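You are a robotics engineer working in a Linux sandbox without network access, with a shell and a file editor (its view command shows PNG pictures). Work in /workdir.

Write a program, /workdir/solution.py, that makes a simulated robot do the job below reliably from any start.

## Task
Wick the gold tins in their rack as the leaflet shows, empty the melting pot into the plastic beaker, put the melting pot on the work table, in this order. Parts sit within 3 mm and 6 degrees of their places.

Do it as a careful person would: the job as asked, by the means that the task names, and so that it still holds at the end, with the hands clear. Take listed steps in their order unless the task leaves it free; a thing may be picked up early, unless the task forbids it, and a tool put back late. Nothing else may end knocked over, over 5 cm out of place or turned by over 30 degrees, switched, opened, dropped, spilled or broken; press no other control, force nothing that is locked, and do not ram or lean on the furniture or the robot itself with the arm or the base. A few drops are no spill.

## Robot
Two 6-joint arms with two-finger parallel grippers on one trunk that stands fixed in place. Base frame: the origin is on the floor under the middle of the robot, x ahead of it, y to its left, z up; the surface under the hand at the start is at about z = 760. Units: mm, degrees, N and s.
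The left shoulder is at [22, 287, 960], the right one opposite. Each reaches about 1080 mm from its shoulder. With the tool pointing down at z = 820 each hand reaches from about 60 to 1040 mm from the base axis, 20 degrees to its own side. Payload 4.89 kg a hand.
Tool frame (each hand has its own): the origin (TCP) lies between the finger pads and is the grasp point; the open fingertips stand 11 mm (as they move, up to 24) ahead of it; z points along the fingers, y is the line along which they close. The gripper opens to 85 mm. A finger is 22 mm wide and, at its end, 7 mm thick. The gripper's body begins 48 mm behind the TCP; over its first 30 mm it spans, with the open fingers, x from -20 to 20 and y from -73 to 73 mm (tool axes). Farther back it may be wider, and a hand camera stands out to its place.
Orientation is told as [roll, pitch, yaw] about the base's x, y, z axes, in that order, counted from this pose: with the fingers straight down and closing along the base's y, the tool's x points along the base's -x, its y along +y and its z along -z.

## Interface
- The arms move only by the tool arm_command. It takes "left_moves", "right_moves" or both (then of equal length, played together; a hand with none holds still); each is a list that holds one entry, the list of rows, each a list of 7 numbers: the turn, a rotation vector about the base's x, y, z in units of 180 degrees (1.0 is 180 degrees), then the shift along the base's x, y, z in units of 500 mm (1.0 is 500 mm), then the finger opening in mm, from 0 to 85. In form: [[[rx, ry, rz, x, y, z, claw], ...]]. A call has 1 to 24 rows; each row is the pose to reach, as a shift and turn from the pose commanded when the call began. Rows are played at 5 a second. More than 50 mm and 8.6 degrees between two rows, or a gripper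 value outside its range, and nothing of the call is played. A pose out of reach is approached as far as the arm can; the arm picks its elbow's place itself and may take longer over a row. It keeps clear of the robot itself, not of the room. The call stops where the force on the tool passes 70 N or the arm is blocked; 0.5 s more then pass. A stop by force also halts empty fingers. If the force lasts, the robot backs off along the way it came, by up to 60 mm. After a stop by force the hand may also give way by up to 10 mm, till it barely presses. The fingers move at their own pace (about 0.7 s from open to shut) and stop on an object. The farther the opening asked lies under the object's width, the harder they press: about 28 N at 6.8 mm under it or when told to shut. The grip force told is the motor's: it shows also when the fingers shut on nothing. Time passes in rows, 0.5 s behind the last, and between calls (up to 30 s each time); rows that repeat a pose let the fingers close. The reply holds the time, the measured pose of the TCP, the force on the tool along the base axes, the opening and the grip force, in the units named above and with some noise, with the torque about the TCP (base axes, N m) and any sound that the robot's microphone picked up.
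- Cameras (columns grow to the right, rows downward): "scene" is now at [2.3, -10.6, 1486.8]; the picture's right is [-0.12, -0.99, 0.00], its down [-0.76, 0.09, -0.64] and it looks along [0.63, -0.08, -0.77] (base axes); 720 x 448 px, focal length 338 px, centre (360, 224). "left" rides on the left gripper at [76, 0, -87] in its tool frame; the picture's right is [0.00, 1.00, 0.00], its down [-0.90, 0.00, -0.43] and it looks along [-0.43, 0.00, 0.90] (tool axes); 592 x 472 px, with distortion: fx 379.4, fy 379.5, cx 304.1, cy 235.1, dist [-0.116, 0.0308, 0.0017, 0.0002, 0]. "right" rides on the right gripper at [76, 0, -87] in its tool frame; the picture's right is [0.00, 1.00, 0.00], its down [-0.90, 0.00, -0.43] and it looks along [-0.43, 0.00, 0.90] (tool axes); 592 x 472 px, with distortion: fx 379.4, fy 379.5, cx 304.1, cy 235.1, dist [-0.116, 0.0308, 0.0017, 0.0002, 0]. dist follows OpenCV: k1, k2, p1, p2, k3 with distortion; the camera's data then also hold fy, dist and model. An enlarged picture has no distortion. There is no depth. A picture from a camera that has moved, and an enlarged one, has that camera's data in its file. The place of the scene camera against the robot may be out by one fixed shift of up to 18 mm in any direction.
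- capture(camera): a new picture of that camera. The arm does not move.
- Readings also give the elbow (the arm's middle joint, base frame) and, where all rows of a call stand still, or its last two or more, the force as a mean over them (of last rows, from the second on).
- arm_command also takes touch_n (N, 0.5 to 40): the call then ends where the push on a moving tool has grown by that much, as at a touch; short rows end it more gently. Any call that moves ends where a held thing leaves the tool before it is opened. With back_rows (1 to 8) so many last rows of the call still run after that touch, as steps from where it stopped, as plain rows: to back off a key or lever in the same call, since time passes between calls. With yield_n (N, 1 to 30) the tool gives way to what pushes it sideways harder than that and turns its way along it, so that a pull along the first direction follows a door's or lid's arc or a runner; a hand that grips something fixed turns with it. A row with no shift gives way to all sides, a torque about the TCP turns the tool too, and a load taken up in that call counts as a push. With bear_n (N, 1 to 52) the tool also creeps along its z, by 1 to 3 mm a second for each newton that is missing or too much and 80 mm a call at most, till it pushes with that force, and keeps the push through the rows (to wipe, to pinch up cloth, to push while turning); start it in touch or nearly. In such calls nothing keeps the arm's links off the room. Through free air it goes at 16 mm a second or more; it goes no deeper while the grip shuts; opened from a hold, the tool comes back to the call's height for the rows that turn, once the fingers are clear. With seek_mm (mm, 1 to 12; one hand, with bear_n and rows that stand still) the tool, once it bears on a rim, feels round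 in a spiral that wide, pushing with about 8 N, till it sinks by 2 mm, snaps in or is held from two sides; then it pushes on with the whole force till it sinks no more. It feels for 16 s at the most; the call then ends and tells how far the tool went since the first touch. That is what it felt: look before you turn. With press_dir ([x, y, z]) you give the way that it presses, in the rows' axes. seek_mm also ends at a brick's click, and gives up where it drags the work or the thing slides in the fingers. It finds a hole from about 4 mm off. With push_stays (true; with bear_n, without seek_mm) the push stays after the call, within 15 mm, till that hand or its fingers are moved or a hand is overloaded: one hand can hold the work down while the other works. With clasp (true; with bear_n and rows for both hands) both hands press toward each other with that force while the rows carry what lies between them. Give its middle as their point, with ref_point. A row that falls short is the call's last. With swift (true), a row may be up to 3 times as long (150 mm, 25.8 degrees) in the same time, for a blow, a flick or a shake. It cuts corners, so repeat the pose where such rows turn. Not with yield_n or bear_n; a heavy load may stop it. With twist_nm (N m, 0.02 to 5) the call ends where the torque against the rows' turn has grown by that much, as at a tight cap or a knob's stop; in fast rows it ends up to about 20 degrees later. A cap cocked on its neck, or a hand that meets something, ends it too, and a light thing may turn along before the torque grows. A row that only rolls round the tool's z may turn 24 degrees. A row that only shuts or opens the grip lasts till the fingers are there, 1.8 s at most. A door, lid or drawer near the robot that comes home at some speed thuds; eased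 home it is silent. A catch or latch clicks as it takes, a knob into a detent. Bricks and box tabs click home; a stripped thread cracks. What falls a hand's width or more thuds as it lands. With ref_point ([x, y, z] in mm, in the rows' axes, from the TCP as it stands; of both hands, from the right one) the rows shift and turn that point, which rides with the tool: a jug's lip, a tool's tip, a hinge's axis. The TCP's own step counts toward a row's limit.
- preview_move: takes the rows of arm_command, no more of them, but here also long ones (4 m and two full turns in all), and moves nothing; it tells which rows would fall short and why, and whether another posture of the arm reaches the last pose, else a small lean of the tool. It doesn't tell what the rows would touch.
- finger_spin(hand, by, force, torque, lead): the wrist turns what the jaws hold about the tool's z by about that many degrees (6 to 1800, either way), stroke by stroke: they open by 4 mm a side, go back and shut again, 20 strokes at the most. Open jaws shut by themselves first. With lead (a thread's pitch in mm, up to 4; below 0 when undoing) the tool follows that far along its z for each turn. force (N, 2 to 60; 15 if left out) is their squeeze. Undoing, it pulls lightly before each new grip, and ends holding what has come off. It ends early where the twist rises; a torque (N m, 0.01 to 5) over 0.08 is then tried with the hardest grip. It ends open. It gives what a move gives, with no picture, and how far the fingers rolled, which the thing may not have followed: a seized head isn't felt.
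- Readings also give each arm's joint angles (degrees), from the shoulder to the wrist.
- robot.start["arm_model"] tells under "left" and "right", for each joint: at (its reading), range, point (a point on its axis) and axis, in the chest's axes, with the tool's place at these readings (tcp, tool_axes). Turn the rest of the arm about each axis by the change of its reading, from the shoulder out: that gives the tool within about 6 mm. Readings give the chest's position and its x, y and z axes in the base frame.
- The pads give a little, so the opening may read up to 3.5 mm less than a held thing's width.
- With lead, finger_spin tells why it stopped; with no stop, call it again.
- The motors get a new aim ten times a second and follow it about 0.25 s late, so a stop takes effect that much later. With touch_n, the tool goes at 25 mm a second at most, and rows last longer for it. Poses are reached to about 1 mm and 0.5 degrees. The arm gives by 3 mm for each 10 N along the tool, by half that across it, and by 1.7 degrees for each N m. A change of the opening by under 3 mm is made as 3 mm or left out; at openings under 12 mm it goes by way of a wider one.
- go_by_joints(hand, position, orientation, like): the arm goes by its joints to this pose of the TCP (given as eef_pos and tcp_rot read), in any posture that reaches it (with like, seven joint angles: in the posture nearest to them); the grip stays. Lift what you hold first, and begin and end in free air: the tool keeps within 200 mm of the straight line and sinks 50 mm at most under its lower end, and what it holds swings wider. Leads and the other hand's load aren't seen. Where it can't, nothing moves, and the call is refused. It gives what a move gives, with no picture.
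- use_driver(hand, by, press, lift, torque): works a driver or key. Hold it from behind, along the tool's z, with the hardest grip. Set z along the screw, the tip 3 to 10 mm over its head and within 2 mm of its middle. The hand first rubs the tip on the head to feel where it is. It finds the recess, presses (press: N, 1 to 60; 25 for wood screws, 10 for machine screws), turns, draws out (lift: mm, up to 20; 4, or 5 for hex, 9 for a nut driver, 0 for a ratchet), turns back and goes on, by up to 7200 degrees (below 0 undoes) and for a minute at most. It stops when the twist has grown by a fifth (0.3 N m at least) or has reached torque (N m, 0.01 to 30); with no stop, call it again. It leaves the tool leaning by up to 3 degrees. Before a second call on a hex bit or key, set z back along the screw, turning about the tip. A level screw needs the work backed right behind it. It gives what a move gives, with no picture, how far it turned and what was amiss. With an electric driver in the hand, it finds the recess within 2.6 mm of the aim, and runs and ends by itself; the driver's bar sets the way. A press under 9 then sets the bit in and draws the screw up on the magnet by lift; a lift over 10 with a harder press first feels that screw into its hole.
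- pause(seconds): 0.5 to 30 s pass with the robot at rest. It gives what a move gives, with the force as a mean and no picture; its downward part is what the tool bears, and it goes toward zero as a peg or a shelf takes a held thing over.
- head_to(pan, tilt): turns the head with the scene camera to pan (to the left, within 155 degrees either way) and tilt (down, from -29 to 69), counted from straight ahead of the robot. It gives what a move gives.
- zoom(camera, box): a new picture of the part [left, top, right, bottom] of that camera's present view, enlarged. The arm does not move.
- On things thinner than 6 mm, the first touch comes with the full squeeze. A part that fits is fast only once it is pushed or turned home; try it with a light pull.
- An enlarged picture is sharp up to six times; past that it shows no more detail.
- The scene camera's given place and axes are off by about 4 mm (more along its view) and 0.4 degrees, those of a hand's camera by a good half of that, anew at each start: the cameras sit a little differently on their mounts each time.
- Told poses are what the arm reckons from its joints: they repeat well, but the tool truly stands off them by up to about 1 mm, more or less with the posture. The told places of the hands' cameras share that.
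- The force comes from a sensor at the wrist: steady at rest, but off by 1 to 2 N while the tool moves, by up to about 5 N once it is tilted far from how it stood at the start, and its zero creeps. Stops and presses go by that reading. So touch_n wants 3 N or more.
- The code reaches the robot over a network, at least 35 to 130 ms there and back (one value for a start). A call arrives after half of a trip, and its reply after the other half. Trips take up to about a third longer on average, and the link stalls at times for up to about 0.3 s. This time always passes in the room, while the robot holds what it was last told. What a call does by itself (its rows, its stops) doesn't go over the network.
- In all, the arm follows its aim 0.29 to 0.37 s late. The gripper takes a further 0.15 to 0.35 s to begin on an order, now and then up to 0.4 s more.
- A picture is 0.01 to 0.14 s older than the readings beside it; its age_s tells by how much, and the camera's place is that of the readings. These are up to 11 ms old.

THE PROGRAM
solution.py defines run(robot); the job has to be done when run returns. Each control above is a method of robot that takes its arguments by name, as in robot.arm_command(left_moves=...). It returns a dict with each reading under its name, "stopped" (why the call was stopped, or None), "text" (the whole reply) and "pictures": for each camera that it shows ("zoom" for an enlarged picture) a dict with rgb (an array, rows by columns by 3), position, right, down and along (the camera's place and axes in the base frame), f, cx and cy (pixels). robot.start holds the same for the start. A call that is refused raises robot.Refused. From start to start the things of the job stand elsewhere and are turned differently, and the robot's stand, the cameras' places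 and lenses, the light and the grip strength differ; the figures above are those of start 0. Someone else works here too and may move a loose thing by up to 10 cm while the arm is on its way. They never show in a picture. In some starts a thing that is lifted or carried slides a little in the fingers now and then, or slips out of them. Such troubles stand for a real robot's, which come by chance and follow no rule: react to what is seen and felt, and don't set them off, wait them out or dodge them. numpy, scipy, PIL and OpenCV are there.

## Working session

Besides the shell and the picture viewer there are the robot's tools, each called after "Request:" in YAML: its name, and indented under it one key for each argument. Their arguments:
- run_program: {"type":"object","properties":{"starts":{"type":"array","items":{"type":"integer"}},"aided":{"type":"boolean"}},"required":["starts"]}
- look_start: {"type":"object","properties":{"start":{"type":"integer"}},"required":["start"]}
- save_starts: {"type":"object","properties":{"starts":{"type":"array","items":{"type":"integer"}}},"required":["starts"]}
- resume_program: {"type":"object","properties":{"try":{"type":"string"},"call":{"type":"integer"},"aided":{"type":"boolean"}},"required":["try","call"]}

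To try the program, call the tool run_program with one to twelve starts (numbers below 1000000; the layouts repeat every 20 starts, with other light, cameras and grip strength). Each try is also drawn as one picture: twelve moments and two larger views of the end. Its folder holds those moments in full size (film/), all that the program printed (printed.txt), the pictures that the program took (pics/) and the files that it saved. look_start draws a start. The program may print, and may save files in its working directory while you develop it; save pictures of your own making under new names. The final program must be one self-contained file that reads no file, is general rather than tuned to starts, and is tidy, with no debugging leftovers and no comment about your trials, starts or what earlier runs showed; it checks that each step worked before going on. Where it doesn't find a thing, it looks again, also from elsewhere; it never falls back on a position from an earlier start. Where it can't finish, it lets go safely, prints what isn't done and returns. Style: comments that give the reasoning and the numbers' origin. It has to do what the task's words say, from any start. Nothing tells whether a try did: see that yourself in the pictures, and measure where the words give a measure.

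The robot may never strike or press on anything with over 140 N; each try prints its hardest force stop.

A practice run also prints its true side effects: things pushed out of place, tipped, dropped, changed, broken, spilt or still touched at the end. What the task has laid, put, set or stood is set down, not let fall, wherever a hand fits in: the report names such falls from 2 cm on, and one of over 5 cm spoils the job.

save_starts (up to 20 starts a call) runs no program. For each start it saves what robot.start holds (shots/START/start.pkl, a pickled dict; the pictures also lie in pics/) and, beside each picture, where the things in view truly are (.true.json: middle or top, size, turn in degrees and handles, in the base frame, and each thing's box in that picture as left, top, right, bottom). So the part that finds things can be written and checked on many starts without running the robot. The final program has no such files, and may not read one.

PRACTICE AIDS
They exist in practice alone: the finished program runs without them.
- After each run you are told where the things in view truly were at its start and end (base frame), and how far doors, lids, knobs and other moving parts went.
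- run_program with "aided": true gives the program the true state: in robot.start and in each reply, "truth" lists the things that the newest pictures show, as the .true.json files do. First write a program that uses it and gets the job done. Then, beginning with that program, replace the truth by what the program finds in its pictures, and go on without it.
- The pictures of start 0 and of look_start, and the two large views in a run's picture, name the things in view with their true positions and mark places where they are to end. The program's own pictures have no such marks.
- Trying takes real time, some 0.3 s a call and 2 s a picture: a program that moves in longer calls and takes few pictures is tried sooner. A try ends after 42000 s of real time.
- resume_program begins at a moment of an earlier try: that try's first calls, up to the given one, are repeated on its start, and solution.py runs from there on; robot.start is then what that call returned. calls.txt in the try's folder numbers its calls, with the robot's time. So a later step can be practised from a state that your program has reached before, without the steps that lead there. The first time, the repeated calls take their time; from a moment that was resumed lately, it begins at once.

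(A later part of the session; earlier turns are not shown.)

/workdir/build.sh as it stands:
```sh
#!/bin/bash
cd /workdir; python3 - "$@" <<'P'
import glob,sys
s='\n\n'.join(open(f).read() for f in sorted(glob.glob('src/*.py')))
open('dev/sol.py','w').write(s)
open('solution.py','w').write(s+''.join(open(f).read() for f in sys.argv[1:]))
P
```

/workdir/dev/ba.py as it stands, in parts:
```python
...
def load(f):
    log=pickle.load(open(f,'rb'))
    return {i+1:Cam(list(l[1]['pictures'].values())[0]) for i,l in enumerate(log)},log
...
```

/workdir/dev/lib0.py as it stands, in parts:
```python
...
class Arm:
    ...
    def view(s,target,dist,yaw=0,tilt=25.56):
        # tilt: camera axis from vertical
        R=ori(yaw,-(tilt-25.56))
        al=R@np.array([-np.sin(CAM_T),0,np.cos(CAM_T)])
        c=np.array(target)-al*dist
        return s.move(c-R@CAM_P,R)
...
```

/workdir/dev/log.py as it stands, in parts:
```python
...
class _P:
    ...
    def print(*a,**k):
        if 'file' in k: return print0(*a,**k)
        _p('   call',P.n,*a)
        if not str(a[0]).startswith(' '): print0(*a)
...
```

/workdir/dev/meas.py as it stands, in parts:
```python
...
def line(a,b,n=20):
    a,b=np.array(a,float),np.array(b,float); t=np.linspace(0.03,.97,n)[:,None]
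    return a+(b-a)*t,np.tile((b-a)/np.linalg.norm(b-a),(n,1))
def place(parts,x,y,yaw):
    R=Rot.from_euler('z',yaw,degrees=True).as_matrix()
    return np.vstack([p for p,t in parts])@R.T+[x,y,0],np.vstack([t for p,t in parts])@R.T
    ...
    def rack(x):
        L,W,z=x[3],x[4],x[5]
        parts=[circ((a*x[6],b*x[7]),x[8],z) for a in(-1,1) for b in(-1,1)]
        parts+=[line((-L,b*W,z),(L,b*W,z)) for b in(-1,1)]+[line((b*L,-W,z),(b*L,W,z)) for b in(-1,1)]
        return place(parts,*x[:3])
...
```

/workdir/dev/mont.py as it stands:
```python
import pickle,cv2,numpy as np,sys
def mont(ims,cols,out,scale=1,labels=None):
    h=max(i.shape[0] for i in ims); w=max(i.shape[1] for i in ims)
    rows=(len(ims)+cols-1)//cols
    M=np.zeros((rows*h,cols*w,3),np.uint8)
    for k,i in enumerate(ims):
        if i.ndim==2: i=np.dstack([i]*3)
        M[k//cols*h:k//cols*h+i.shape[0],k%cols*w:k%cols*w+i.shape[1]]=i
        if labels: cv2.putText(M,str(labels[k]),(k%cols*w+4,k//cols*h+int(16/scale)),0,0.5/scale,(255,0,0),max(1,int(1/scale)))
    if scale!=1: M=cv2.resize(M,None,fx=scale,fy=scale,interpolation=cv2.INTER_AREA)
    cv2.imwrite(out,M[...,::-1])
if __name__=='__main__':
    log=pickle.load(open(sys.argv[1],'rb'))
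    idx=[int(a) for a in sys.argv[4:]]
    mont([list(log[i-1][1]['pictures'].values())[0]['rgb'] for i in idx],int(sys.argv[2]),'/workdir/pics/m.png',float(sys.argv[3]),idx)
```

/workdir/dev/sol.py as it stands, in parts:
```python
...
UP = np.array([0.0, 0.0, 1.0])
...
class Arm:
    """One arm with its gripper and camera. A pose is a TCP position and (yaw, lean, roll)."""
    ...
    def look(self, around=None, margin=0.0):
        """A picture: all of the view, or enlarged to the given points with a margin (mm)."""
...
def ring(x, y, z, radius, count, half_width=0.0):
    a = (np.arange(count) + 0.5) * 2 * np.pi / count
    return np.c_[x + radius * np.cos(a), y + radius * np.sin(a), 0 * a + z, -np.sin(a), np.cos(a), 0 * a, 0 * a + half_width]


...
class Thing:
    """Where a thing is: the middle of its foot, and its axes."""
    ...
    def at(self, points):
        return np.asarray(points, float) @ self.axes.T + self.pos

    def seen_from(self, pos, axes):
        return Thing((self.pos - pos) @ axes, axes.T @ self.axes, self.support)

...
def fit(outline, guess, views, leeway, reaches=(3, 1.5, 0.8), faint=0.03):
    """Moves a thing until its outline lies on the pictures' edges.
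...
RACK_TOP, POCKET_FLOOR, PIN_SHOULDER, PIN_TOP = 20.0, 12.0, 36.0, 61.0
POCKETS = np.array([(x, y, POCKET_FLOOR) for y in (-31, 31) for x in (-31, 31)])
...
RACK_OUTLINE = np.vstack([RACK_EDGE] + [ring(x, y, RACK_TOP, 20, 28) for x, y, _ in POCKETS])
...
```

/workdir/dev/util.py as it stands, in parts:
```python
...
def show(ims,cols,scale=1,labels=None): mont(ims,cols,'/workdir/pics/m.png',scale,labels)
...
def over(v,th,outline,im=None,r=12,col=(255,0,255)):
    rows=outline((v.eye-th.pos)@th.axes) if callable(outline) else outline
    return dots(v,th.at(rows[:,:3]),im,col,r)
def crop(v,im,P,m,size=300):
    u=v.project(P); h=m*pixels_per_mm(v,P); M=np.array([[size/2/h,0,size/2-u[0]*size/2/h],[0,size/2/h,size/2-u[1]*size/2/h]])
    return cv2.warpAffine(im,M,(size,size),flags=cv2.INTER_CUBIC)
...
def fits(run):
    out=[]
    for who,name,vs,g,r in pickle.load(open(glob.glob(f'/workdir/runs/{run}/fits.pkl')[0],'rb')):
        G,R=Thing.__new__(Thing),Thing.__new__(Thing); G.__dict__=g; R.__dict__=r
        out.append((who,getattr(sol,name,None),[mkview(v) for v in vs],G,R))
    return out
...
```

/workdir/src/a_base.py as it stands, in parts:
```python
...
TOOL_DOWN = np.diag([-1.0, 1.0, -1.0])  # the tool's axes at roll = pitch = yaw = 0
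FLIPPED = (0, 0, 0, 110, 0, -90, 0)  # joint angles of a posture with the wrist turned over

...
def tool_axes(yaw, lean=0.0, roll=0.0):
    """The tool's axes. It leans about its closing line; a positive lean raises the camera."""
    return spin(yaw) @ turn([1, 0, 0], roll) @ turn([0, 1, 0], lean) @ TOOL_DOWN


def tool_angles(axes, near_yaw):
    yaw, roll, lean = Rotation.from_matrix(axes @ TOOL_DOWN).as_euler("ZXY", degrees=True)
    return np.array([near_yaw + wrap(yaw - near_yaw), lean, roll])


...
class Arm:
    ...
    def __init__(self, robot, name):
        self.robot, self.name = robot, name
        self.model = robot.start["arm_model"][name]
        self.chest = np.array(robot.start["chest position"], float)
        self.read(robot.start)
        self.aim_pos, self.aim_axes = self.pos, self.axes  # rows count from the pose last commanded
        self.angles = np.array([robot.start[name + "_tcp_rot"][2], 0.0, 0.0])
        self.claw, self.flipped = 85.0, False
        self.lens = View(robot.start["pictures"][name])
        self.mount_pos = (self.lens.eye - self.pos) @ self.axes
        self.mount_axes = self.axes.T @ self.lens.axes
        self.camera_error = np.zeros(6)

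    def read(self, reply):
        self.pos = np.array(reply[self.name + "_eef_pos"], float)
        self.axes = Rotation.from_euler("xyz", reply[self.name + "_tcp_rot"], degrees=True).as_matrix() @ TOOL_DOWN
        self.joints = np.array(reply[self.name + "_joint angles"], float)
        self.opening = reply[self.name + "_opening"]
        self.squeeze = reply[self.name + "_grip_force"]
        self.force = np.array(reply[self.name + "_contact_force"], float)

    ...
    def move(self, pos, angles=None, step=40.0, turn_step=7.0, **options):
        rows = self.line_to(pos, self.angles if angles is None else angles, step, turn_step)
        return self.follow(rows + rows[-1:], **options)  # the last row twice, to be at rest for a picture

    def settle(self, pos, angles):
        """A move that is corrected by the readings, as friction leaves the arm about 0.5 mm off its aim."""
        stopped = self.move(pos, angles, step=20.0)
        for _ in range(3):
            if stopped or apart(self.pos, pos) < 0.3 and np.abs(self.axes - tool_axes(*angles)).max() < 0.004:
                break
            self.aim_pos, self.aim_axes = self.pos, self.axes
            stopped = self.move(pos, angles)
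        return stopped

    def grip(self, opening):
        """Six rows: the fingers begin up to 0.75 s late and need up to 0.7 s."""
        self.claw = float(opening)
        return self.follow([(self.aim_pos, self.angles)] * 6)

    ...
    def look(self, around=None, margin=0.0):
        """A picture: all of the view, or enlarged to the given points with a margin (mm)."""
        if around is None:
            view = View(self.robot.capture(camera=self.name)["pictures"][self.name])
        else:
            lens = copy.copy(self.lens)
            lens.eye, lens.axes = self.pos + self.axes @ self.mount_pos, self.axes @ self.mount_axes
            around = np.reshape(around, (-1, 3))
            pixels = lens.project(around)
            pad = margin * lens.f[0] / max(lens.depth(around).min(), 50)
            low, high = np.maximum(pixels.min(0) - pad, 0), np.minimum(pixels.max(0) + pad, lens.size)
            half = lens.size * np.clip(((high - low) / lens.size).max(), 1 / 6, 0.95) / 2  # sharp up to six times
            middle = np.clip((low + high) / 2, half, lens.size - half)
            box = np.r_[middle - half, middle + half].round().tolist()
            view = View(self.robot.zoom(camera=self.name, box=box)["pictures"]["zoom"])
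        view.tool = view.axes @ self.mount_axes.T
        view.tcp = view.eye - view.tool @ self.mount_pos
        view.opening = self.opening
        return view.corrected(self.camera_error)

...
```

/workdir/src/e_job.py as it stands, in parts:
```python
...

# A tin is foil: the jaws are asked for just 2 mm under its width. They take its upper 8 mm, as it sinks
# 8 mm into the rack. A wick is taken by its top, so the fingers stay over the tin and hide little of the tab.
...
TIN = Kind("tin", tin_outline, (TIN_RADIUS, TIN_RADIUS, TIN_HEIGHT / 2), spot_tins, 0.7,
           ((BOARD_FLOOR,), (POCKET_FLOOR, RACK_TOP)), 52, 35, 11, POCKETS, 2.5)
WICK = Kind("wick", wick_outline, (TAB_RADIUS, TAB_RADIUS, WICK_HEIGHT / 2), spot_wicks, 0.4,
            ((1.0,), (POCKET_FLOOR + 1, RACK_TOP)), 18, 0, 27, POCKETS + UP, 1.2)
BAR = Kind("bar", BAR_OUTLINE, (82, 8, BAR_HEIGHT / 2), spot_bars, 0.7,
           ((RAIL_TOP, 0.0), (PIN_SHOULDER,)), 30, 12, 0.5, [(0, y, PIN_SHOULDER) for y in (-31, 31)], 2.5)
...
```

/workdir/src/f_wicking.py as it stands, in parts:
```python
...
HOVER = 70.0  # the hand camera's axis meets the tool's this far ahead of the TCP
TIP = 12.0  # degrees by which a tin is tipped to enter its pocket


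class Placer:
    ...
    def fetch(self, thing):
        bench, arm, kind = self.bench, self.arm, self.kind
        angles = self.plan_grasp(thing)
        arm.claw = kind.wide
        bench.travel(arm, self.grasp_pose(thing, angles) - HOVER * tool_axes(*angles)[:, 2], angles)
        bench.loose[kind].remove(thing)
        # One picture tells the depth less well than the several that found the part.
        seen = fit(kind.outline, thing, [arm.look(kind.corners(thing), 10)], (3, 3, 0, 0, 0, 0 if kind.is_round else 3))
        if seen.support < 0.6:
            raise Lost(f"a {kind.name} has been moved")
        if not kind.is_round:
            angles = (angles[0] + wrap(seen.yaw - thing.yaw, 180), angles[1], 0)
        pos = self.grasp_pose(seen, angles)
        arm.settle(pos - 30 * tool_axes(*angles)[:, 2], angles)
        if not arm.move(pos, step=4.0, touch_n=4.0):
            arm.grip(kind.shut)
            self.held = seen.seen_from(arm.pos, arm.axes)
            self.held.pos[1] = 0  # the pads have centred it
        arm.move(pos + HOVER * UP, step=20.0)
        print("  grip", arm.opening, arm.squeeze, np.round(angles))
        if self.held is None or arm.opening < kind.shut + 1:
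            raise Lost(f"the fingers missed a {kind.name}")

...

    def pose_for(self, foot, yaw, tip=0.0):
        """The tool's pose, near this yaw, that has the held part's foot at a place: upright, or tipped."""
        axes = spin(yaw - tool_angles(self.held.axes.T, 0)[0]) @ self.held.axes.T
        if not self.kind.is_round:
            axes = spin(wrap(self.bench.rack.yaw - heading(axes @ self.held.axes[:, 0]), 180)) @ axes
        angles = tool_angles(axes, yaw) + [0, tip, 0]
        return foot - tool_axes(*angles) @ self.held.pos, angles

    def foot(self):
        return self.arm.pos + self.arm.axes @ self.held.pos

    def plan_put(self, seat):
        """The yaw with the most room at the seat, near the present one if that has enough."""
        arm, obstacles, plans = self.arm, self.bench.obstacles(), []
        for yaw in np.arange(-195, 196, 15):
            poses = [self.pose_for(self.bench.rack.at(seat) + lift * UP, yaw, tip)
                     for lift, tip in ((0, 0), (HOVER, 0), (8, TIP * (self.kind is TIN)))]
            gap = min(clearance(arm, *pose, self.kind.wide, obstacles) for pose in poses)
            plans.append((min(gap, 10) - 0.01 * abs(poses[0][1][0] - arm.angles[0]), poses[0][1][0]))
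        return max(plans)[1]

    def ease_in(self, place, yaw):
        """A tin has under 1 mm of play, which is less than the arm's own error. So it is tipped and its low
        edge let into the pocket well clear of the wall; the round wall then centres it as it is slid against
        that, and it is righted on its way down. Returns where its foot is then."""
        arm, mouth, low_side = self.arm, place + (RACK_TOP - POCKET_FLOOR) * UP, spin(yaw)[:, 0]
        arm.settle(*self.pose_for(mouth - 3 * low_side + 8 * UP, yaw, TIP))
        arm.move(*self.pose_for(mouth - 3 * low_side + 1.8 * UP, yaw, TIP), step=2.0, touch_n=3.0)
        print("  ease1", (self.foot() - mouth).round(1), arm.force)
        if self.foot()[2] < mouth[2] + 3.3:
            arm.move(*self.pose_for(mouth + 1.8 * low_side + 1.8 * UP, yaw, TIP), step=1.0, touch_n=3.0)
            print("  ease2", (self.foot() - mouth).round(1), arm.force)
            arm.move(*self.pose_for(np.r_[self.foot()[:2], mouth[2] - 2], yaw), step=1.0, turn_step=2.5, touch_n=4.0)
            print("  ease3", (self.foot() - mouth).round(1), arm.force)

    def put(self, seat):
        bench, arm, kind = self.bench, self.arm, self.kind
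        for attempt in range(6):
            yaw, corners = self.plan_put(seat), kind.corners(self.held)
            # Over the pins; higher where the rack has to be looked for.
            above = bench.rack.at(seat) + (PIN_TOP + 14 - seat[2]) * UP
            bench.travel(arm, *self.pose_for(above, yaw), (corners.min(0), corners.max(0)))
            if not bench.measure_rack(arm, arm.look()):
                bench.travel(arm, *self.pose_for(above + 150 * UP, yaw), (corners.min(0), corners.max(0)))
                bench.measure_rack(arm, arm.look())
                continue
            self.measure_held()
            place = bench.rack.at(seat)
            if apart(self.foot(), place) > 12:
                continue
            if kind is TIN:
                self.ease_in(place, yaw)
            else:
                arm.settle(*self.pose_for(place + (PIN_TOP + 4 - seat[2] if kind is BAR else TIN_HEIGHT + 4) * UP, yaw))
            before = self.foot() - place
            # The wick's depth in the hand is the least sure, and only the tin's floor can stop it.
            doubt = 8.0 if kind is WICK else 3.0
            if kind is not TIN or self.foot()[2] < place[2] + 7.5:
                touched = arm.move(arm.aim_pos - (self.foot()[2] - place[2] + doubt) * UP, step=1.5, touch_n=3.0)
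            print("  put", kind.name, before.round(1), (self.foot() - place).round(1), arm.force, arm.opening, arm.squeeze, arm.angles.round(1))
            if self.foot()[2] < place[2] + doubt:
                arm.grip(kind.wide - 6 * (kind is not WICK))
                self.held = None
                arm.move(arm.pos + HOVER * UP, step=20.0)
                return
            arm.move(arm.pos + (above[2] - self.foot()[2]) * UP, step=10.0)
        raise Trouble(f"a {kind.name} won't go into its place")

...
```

```bash
cd /workdir/dev && python3 -c "
from util import *
F=fits('018_start2'); ims=[]
for r,t in ((21,22),(42,43)):
    v=F[r][2][0]; rack=F[r][4]; z=F[t][2][0]; tin=F[t][4]
    ims.append(cv2.resize(over(v,rack,RACK_OUTLINE,r=10),None,fx=1.5,fy=1.5,interpolation=cv2.INTER_CUBIC))
    rk=rack.seen_from(v.tcp,v.tool)
    im=np.clip(255*(z.rgb/255.)**.7,0,255).astype(np.uint8)
    im=over(z,rk,np.vstack([ring(x,y,20,20,120) for x,y,_ in POCKETS]),im,r=12,col=(0,255,255))
    im=over(z,tin,tin_outline,im,r=12)
    ims.append(cv2.resize(im,None,fx=1.5,fy=1.5,interpolation=cv2.INTER_CUBIC))
show(ims,2,1)
"
```

```text
(no output)
```

View /workdir/pics/m.png

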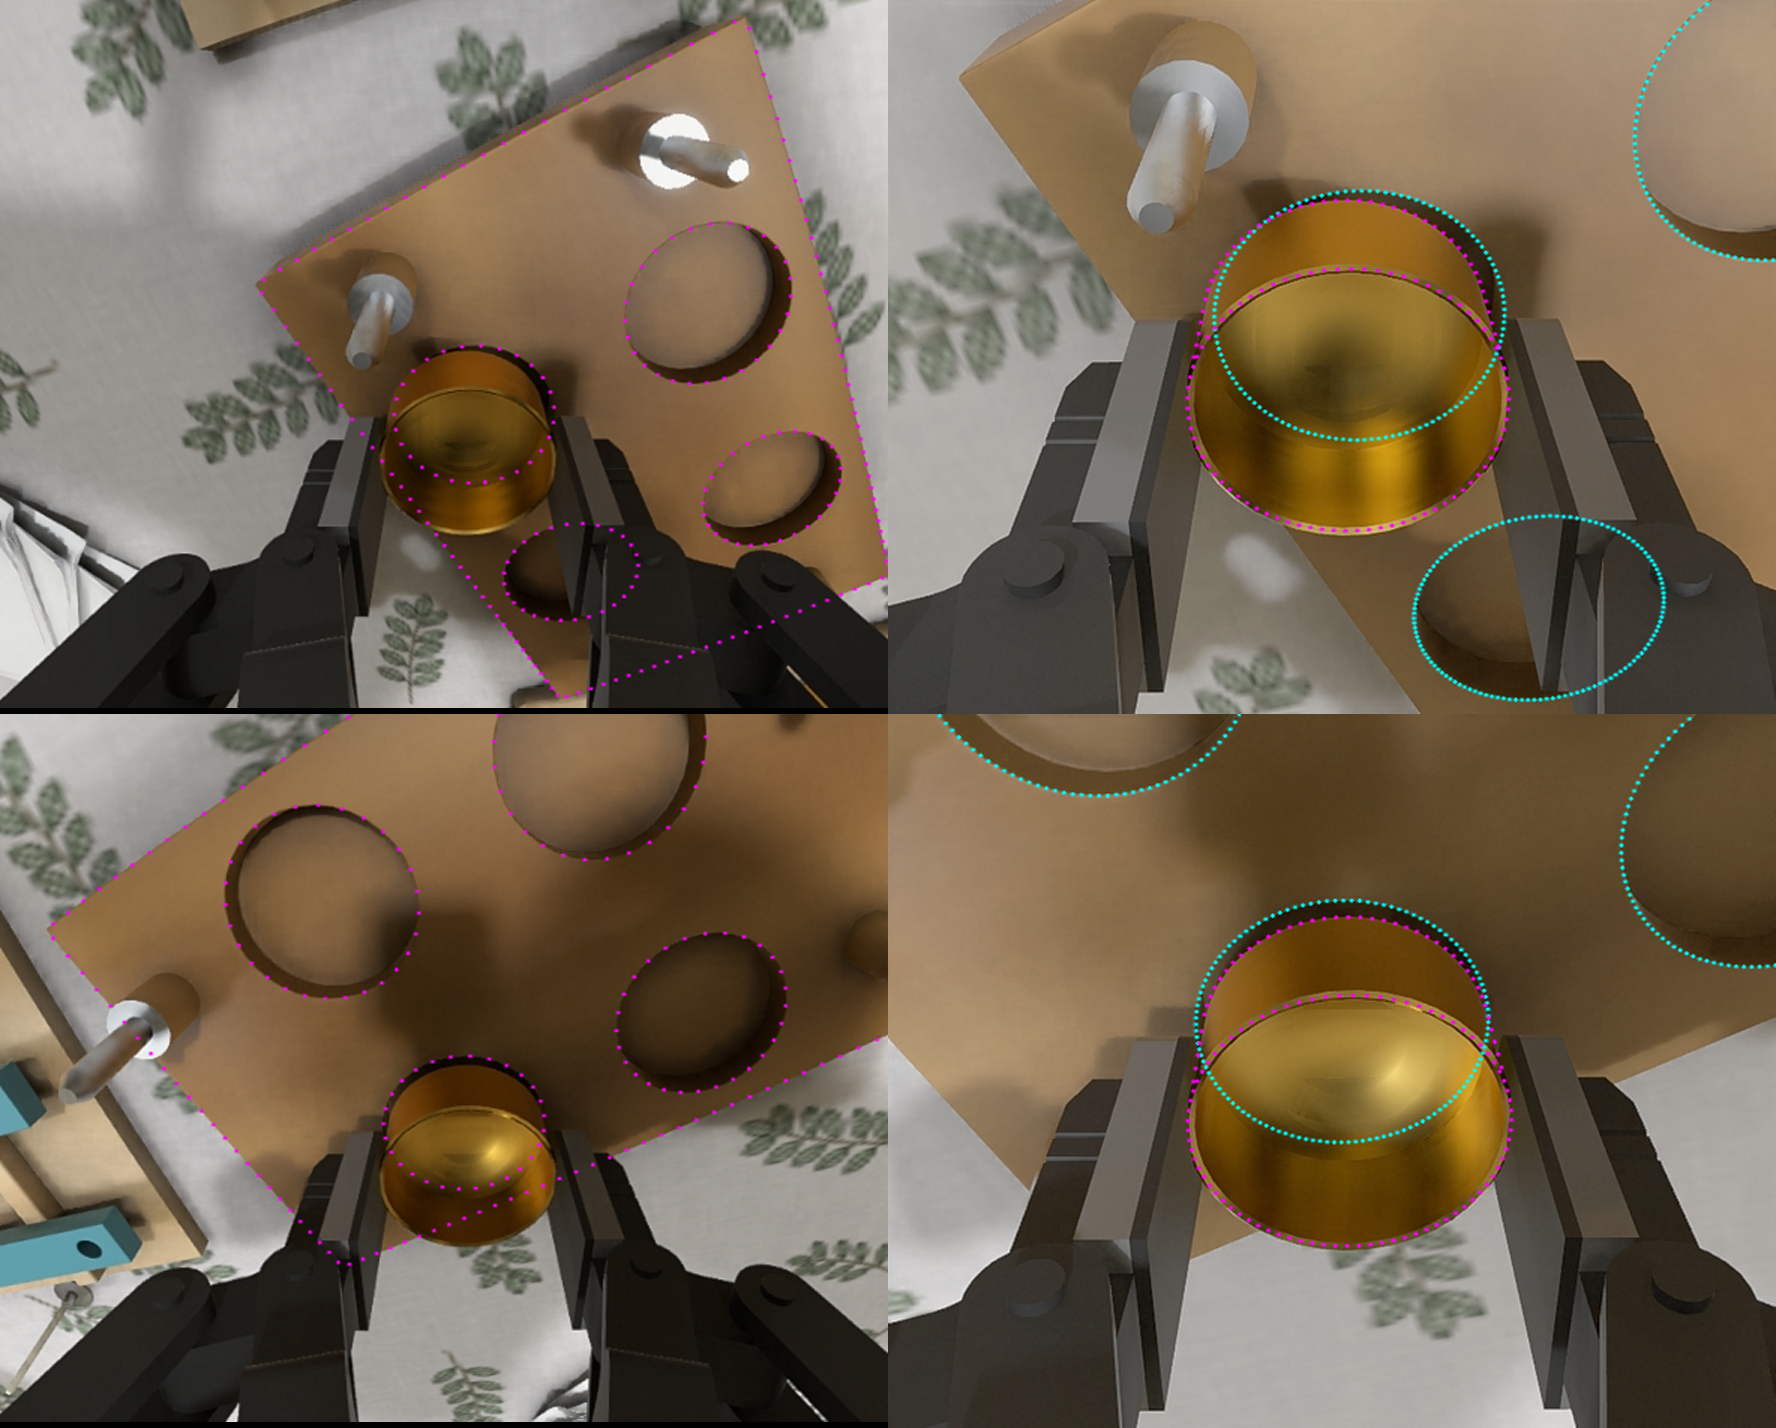

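```bash
cd /workdir/dev && python3 - <<'E'
from util import *
import json,glob
F=fits('018_start2')
fs=sorted(glob.glob('../runs/018_start2/pics/*_zoom.json'))
print(len(fs),json.load(open(fs[5])))
print(json.load(open('../runs/018_start2/pics/000_left.json')))
rows=ring(0,0,0,20,120); rows=rows[rows[:,0]>8]
for i in list(range(22,36))+list(range(43,57)):
    z=F[i][2][0]; tin=F[i][4]
    out=[]
    g=Thing([tin.pos[0],tin.pos[1],tin.pos[2]+3.0])
    p=fit(rows,g,[z],(3,3,0,0,0,0),(2.5,1.2,.6))
    print(i,(tin.pos-p.pos).round(2)*[-1,1,1],round(p.support,2))
E
```

```text
37 {'position': [479.0, -218.8, 925.6], 'right': [-0.9661, 0.258, 0.0063], 'down': [0.2365, 0.8753, 0.4218], 'along': [0.1034, 0.4091, -0.9066], 'f': 682.7, 'cx': 293.3, 'cy': 136.9, 'age_s': 0.068}
{'position': [471.8, 126.9, 1243.9], 'right': [-0.0009, 1.0, -0.0004], 'down': [0.9025, 0.0009, 0.4308], 'along': [0.4308, -0.0, -0.9025], 'f': 379.4, 'cx': 304.1, 'cy': 235.1, 'fy': 379.5, 'dist': [-0.116, 0.0308, 0.0017, 0.0002, 0], 'model': 'radial', 'age_s': 0.099}
22 [-1.54 -1.96 -3.  ] 0.84
23 [ 0.1  -1.62 -3.  ] 1.0
24 [-0.22 -1.37 -3.  ] 0.98
25 [-0.11 -0.27 -3.  ] 1.0
26 [-0.51  0.12 -3.  ] 1.0
27 [ 0.48 -1.68 -3.  ] 1.0
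28 [ 0.07 -2.79 -3.  ] 0.95
29 [-0.06 -2.74 -3.  ] 0.95
30 [-0.15 -1.23 -3.  ] 1.0
31 [-0.43 -1.33 -3.  ] 0.98
32 [-0.07 -1.07 -3.  ] 1.0
33 [-1.13 -1.44 -3.  ] 0.95
34 [ 0.25 -1.01 -3.  ] 1.0
35 [-1.61 -1.9  -3.  ] 0.93
43 [-1.25  0.32 -3.  ] 0.98
44 [-1.06 -0.24 -3.  ] 0.89
45 [-0.71  1.34 -3.  ] 0.91
46 [ 0.17  1.5  -3.  ] 0.98
47 [ 0.08  1.43 -3.  ] 1.0
48 [-0.89 -0.41 -3.  ] 0.84
49 [-1.19 -0.35 -3.  ] 0.91
50 [-0.1  -1.18 -3.  ] 1.0
51 [-1.12 -0.41 -3.  ] 0.89
52 [-1.51  0.08 -3.  ] 0.84
53 [ 0.58  0.64 -3.  ] 0.86
54 [-1.39 -0.25 -3.  ] 0.91
55 [ 1.87 -0.66 -3.  ] 1.0
56 [-2.16 -0.1  -3.  ] 1.0
```

```bash
cd /workdir/dev && ls ../runs/00*/*.pkl; python3 - <<'E'
import pickle,numpy as np,glob
np.set_printoptions(precision=2,suppress=True)
from scipy.spatial.transform import Rotation as Rot
for f in sorted(glob.glob('../runs/00[2-8]*/log.pkl'))[:4]:
    try: log=pickle.load(open(f,'rb'))
    except Exception as e: print(f,e); continue
    if isinstance(log,dict): log=list(log.items())
    print(f,len(log)); n=0
    for tag,r in log:
        if not isinstance(r,dict) or 'tcp' not in r: continue
        p,R=r['tcp']
        for k,c in r['pictures'].items():
            A=np.array([c['right'],c['down'],c['along']]).T
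            n+=1
            if n<12: print(' ',tag,k,Rot.from_matrix(R@np.diag([-1,1,-1])).as_euler('xyz',degrees=True).round(0),(np.array(c['position'])-p)@R,np.degrees(Rot.from_matrix(R.T@A).as_euler('xyz')))
E
grep -n "def read" -A8 lib0.py
```

```text
../runs/006_start0/log.pkl
../runs/007_start0/log.pkl
../runs/008_start0/log.pkl
../runs/006_start0/log.pkl 49
  board right [-0.  0.  0.] [ 75.5   -0.25 -87.1 ] [-25.6    0.03  90.03]
  board zoom [-0.  0.  0.] [ 75.4   -0.25 -87.1 ] [-25.59   0.05  90.03]
  board right [ 0. 25.  0.] [ 75.7   -0.4  -87.15] [-25.54   0.06  90.03]
  board zoom [ 0. 25.  0.] [ 75.7   -0.4  -87.15] [-25.57   0.06  90.03]
  wick right [  0. -17.  -0.] [ 75.69  -0.17 -86.99] [-25.49  -0.03  90.01]
  wick zoom [  0. -17.  -0.] [ 75.59  -0.17 -86.96] [-25.47  -0.03  90.  ]
  rack right [-0.  0.  0.] [ 76.2   -0.5  -86.73] [-25.63  -0.01  89.96]
  rack zoom [-0.  0.  0.] [ 76.    -0.4  -86.93] [-25.64   0.01  89.98]
  rack right [ 0.  0. 47.] [ 75.75  -0.21 -86.87] [-25.55  -0.07  90.04]
  rack zoom [ 0.  0. 47.] [ 75.68  -0.28 -86.87] [-25.55  -0.07  90.07]
  rack right [-0. 26. 47.] [ 75.77  -0.14 -86.78] [-25.52  -0.06  90.06]
../runs/007_start0/log.pkl 35
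  pre left [ -0.  60. 160.] [ 74.02   1.05 -87.26] [-25.43  -0.05  89.98]
  pre left [  0.  60. 160.] [ 74.16   1.17 -87.28] [-25.43  -0.02  90.02]
  at left [ -0.  60. 160.] [ 74.09   0.94 -87.29] [-25.42  -0.07  89.99]
  grip left [ -1.  60. 160.] [ 74.08   0.88 -87.29] [-25.42   0.04  90.03]
  lift left [  0.  60. 160.] [ 74.19   1.17 -87.55] [-25.38   0.03  90.01]
  lift left [  0.  60. 160.] [ 73.87   0.99 -87.27] [-25.45  -0.02  89.98]
  over left [ -0.  60. 164.] [ 74.05   0.99 -87.21] [-25.39  -0.06  89.97]
  roll45 left [-63.  38. 114.] [ 74.89   1.64 -87.93] [-25.43  -0.07  89.99]
  roll55 left [-71.  30. 110.] [ 75.19   1.42 -87.98] [-25.44  -0.03  90.01]
  roll60 left [-74.  26. 108.] [ 75.56   1.54 -88.05] [-25.48  -0.03  89.96]
  roll65 left [-77.  22. 108.] [ 75.22   1.63 -88.14] [-25.51  -0.06  90.  ]
../runs/008_start0/log.pkl 27
  pre left [ -0.  63. 160.] [ 74.08   1.04 -87.45] [-25.47  -0.02  90.02]
  pre left [ -0.  63. 160.] [ 74.27   1.14 -87.51] [-25.48  -0.01  90.02]
  at left [  1.  63. 161.] [ 74.17   0.81 -87.42] [-25.44   0.02  90.01]
  grip left [  1.  63. 161.] [ 74.17   0.81 -87.42] [-25.43  -0.01  89.99]
  lift left [ -0.  63. 160.] [ 74.28   1.2  -87.6 ] [-25.4   -0.    89.99]
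  lift left [  0.  63. 160.] [ 73.84   1.08 -87.36] [-25.4   -0.09  89.98]
  over left [ -0.  63. 165.] [ 74.28   1.28 -87.59] [-25.39   0.01  90.02]
  roll35 left [-57.  47. 117.] [ 74.81   1.63 -87.72] [-25.45  -0.05  89.95]
  roll45 left [-66.  39. 111.] [ 75.06   1.66 -88.02] [-25.4   -0.04  89.98]
  roll55 left [-72.  31. 107.] [ 75.31   1.74 -87.71] [-25.5   -0.13  89.98]
  roll60 left [-76.  27. 106.] [ 75.32   1.53 -88.12] [-25.45  -0.04  89.98]
10:    def read(s,r):
11-        s.r=r
12-        s.p=np.array(r[s.name+'_eef_pos'],float)
13-        a=r[s.name+'_tcp_rot']; s.R=ori(a[2],a[1],a[0])
14-        s.F=np.array(r[s.name+'_contact_force']); s.M=np.array(r[s.name+'_moment']); s.opening=r[s.name+'_opening']; s.grip=r[s.name+'_grip_force']
15-        s.q=r[s.name+'_joint angles']
16-        return r
17-    def move(s,p=None,R=None,claw=None,step=40,turn=8,hold=0,**kw):
18-        p=s.p if p is None else np.array(p,float); R=s.R if R is None else R
```

```bash
cd /workdir/dev && python3 - <<'E'
import pickle,numpy as np,glob,json
np.set_printoptions(precision=2,suppress=True)
for arm,fs in (('right',['006']),('left',['006','007','008'])):
    A=[];b=[]
    for f in fs:
        for tag,r in pickle.load(open(f'../runs/{f}_start0/log.pkl','rb')):
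            if not isinstance(r,dict) or 'tcp' not in r: continue
            p,R=r['tcp']
            for k,c in r['pictures'].items():
                if k==arm: A.append(np.c_[R,np.eye(3)]); b.append(np.array(c['position'])-p)
    A=np.vstack(A); b=np.concatenate(b)
    x=np.linalg.lstsq(A,b,rcond=None)[0]; x0=np.linalg.lstsq(A[:,:3],b,rcond=None)[0]
    print(arm,len(b)//3,x,'rms',(A@x-b).std().round(3),'rigid',x0,(A[:,:3]@x0-b).std().round(3))
E
python3 - <<'E'
import pickle,numpy as np
np.set_printoptions(precision=2,suppress=True)
for s in range(8):
    S=pickle.load(open(f'/workdir/shots/{s}/start.pkl','rb'))
    print(s,*[(np.array(S['pictures'][a]['position'])-S[a+'_eef_pos'])*[-1,1,-1] for a in('left','right')],S['left_tcp_rot'])
E
```

```text
right 15 [ 75.75  -0.06 -87.17  -0.05  -0.15  -0.29] rms 0.154 rigid [ 75.81  -0.16 -86.89] 0.165
left 57 [ 75.62   0.03 -87.04  -1.3   -0.67  -1.19] rms 0.172 rigid [ 75.21   0.75 -87.45] 0.513
0 [ 76.8  -0.7 -86. ] [ 75.9  -0.4 -87.3] [0.0, 0.0, 0.0]
1 [ 77.1   0.4 -86. ] [ 76.    0.  -87.3] [0.0, 0.0, 0.0]
2 [ 74.4   0.6 -85.9] [ 75.5   0.5 -87.3] [0.0, 0.0, 0.0]
3 [ 75.4   1.  -85.8] [ 75.9   0.2 -87. ] [0.0, -0.1, 0.0]
4 [ 76.5   0.1 -86.4] [ 75.8  -0.7 -87.2] [0.0, 0.0, 0.0]
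5 [ 75.1  -0.9 -86.1] [ 75.5  -0.2 -86.8] [0.0, 0.0, 0.0]
6 [ 74.7  -1.1 -86.2] [ 75.4   0.  -86.7] [0.0, 0.1, 0.0]
7 [ 74.6   0.4 -86. ] [ 75.6   0.2 -86.7] [0.0, 0.0, 0.0]
```

```bash
cd /workdir/dev
python3 -c "
from util import *
F=fits('017_start0'); who,o,vs,g,t=F[14]
ims=[crop(v,over(v,t,o,r=6),t.pos+10*UP,55,420) for v in vs]
who,o,vs,g,t=F[15]; ims.append(cv2.resize(over(vs[0],t,o),(527,420)))
show(ims,3,1)
"
```

```text
(no output)
```

View /workdir/pics/m.png

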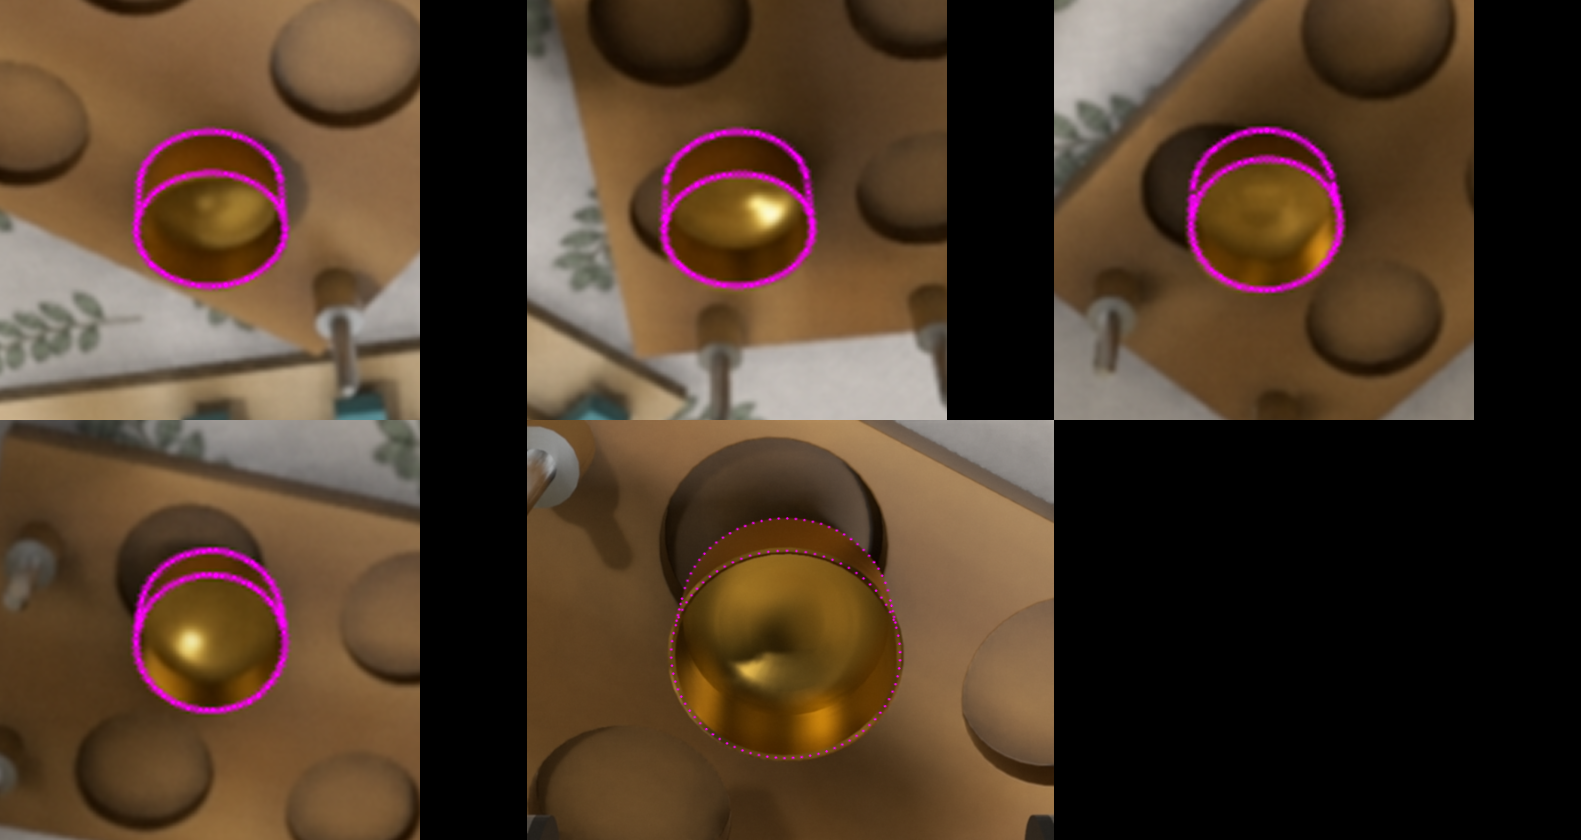

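```bash
cd /workdir && python3 - <<'E'
import re
p='src/a_base.py'; s=open(p).read()
a=s.index('    def settle('); b=s.index('    def grip(')
s=s[:a]+'''    def sink(self, point, place, heights):
        """Brings a point of the tool down over a place, through these heights above it. Friction leaves each
        joint about 0.5 mm off its aim, so every step also makes up for what the one before it missed."""
        for height in heights:
            stopped = self.move(self.aim_pos + place + height * UP - self.pos - self.axes @ point)
            if stopped:
                return stopped
        return None

'''+s[b:]
s=s.replace('''        self.mount_pos = (self.lens.eye - self.pos) @ self.axes
''','''        # The camera's told place stands off the told TCP by a shift that doesn't turn with the tool.
        self.told_shift = self.lens.eye - self.pos - self.axes @ MOUNT
''')
s=s.replace('''        view.tool = view.axes @ self.mount_axes.T
''','''        view.eye -= self.told_shift
        view.tool = view.axes @ self.mount_axes.T
''')
s=s.replace('self.mount_pos','MOUNT')
s=s.replace('FLIPPED = (0','MOUNT = np.array([75.7, 0.0, -87.1])  # a hand\'s camera in the tool\'s frame: the task\'s figure, refined\nFLIPPED = (0',1)
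open(p,'w').write(s)

p='src/f_wicking.py'; s=open(p).read()
s=s.replace("TIP = 12.0  # degrees by which a tin is tipped to enter its pocket\n","")
s=s.replace("        arm.settle(pos - 30 * tool_axes(*angles)[:, 2], angles)\n","        arm.move(pos - 30 * tool_axes(*angles)[:, 2], angles, step=20.0)\n")
s=s.replace('''    def pose_for(self, foot, yaw, tip=0.0):
        """The tool's pose, near this yaw, that has the held part's foot at a place: upright, or tipped."""''','''    def pose_for(self, foot, yaw):
        """The tool's pose, near this yaw, that has the held part upright with its foot at a place."""''')
s=s.replace('''        angles = tool_angles(axes, yaw) + [0, tip, 0]
        return foot - tool_axes(*angles) @ self.held.pos, angles
''','''        return foot - axes @ self.held.pos, tool_angles(axes, yaw)
''')
s=s.replace('''            poses = [self.pose_for(self.bench.rack.at(seat) + lift * UP, yaw, tip)
                     for lift, tip in ((0, 0), (HOVER, 0), (8, TIP * (self.kind is TIN)))]
''','''            poses = [self.pose_for(self.bench.rack.at(seat) + lift * UP, yaw) for lift in (0, HOVER)]
''')
a=s.index('    def ease_in('); b=s.index('    def put(')
s=s[:a]+s[b:]
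a=s.index('            if kind is TIN:\n                self.ease_in'); b=s.index('            print("  put"')
s=s[:a]+'''            # From this height over its seat on, the part has to be in line.
            entry = {TIN: RACK_TOP - POCKET_FLOOR, WICK: 6.0, BAR: PIN_TOP - PIN_SHOULDER}[kind]
            arm.move(*self.pose_for(place + (entry + 14) * UP, yaw), step=20.0)
            arm.sink(self.held.pos, place, entry + np.array([11, 8.5, 6, 4, 2.5]))
            before = self.foot() - place
            # The wick's depth in the hand is the least sure, and only the tin's floor can stop it.
            doubt = 8.0 if kind is WICK else 3.0
            arm.move(arm.aim_pos + place - doubt * UP - self.foot(), step=1.5, touch_n=3.0)
'''+s[b:]
open(p,'w').write(s)
p='src/e_job.py'; s=open(p).read()
s=s.replace("52, 35, 11, POCKETS","52, 35, 10, POCKETS").replace("They take its upper 8 mm, as it sinks","They take its upper 9 mm, as it sinks")
open(p,'w').write(s)
E
./build.sh dev/log.py
cat > dev/rep.sh <<'E'
#!/bin/bash
# rep.sh RUN pattern [n]
for d in /workdir/runs/$1*; do echo "== $(basename $d)"; grep -E "$2" $d/dev.txt | cut -c1-${4:-170} | sed -E 's/ +/ /g; s/\[ /[/g' | head -${3:-60}; done
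E
chmod +x dev/rep.sh
```

```text
(no output)
```

Request:
run_program:
  starts: [2]

```text
start 2: the program ran to its end; ended at 605 s after 332 calls; force stops 0; side effects: none; picture: runs/019_start2/film.png
truly, at the start (base frame, mm): wicking rack middle [457.0, -124.0, 790.0], turned -77.0 degrees; gold tealight tin middle [482.0, 117.0, 773.0], turned -7.0 degrees; gold tealight tin middle [484.0, 30.0, 773.0], turned -35.0 degrees; gold tealight tin middle [403.0, 113.0, 773.0], turned -93.0 degrees; gold tealight tin middle [400.0, 41.0, 773.0], turned -93.0 degrees; tabbed wick middle [360.0, -401.0, 780.0], turned -155.0 degrees; tabbed wick middle [361.0, -346.0, 780.0], turned 150.0 degrees; tabbed wick middle [541.0, -310.0, 780.0], turned 57.0 degrees; tabbed wick middle [541.0, -419.0, 780.0], turned -138.0 degrees; wick bar middle [455.0, -335.0, 779.0], turned -90.0 degrees; wick bar middle [505.0, -335.0, 779.0], turned -90.0 degrees; melting pot middle [793.0, 225.0, 864.0], turned -103.0 degrees; plastic beaker middle [602.0, 47.0, 805.0], turned -24.0 degrees; work table top [765.0, -423.0, 760.0], turned -90.0 degrees; tin board middle [437.0, 75.0, 764.0], turned -93.0 degrees; wick board middle [450.0, -335.0, 767.0], turned -90.0 degrees
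truly, at the end (base frame, mm): wicking rack middle [457.0, -124.0, 790.0], turned -77.0 degrees; gold tealight tin middle [480.0, -87.0, 781.0], turned -9.0 degrees; gold tealight tin middle [434.0, -162.0, 781.0], turned 10.0 degrees; gold tealight tin middle [420.0, -101.0, 781.0], turned -93.0 degrees; gold tealight tin middle [494.0, -148.0, 781.0], turned -105.0 degrees; tabbed wick middle [477.0, -87.0, 794.0], turned 152.0 degrees; tabbed wick middle [419.0, -101.0, 793.0], turned 57.0 degrees; wick bar middle [455.0, -335.0, 779.0], turned -90.0 degrees; wick bar middle [505.0, -335.0, 779.0], turned -90.0 degrees; melting pot middle [793.0, 225.0, 864.0], turned -103.0 degrees; plastic beaker middle [602.0, 47.0, 805.0], turned -24.0 degrees; work table top [765.0, -423.0, 760.0], turned -90.0 degrees; tin board middle [437.0, 75.0, 764.0], turned -93.0 degrees; wick board middle [450.0, -335.0, 767.0], turned -90.0 degrees; paper tissue middle [674.0, -102.0, 765.0], its own corners [[688.0, -54.0, 762.0], [684.0, -54.0, 762.0], [684.0, -54.0, 763.0], [688.0, -55.0, 764.0]], 28% lying open; paper tissue middle [673.0, -87.0, 762.0], its own corners [[695.0, -42.0, 760.0], [691.0, -41.0, 761.0], [690.0, -41.0, 761.0], [694.0, -43.0, 762.0]], 29% lying open
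truly, parts that move: power strip switch turns from -12 (shut) to 12 (open) degrees: 12 at the start, 12 to 12 on the way, 12 at the end
len(kind.seats)} {kind.name}s are in place")
<run_path>.Trouble: only 1 of the 4 wicks are in place
```

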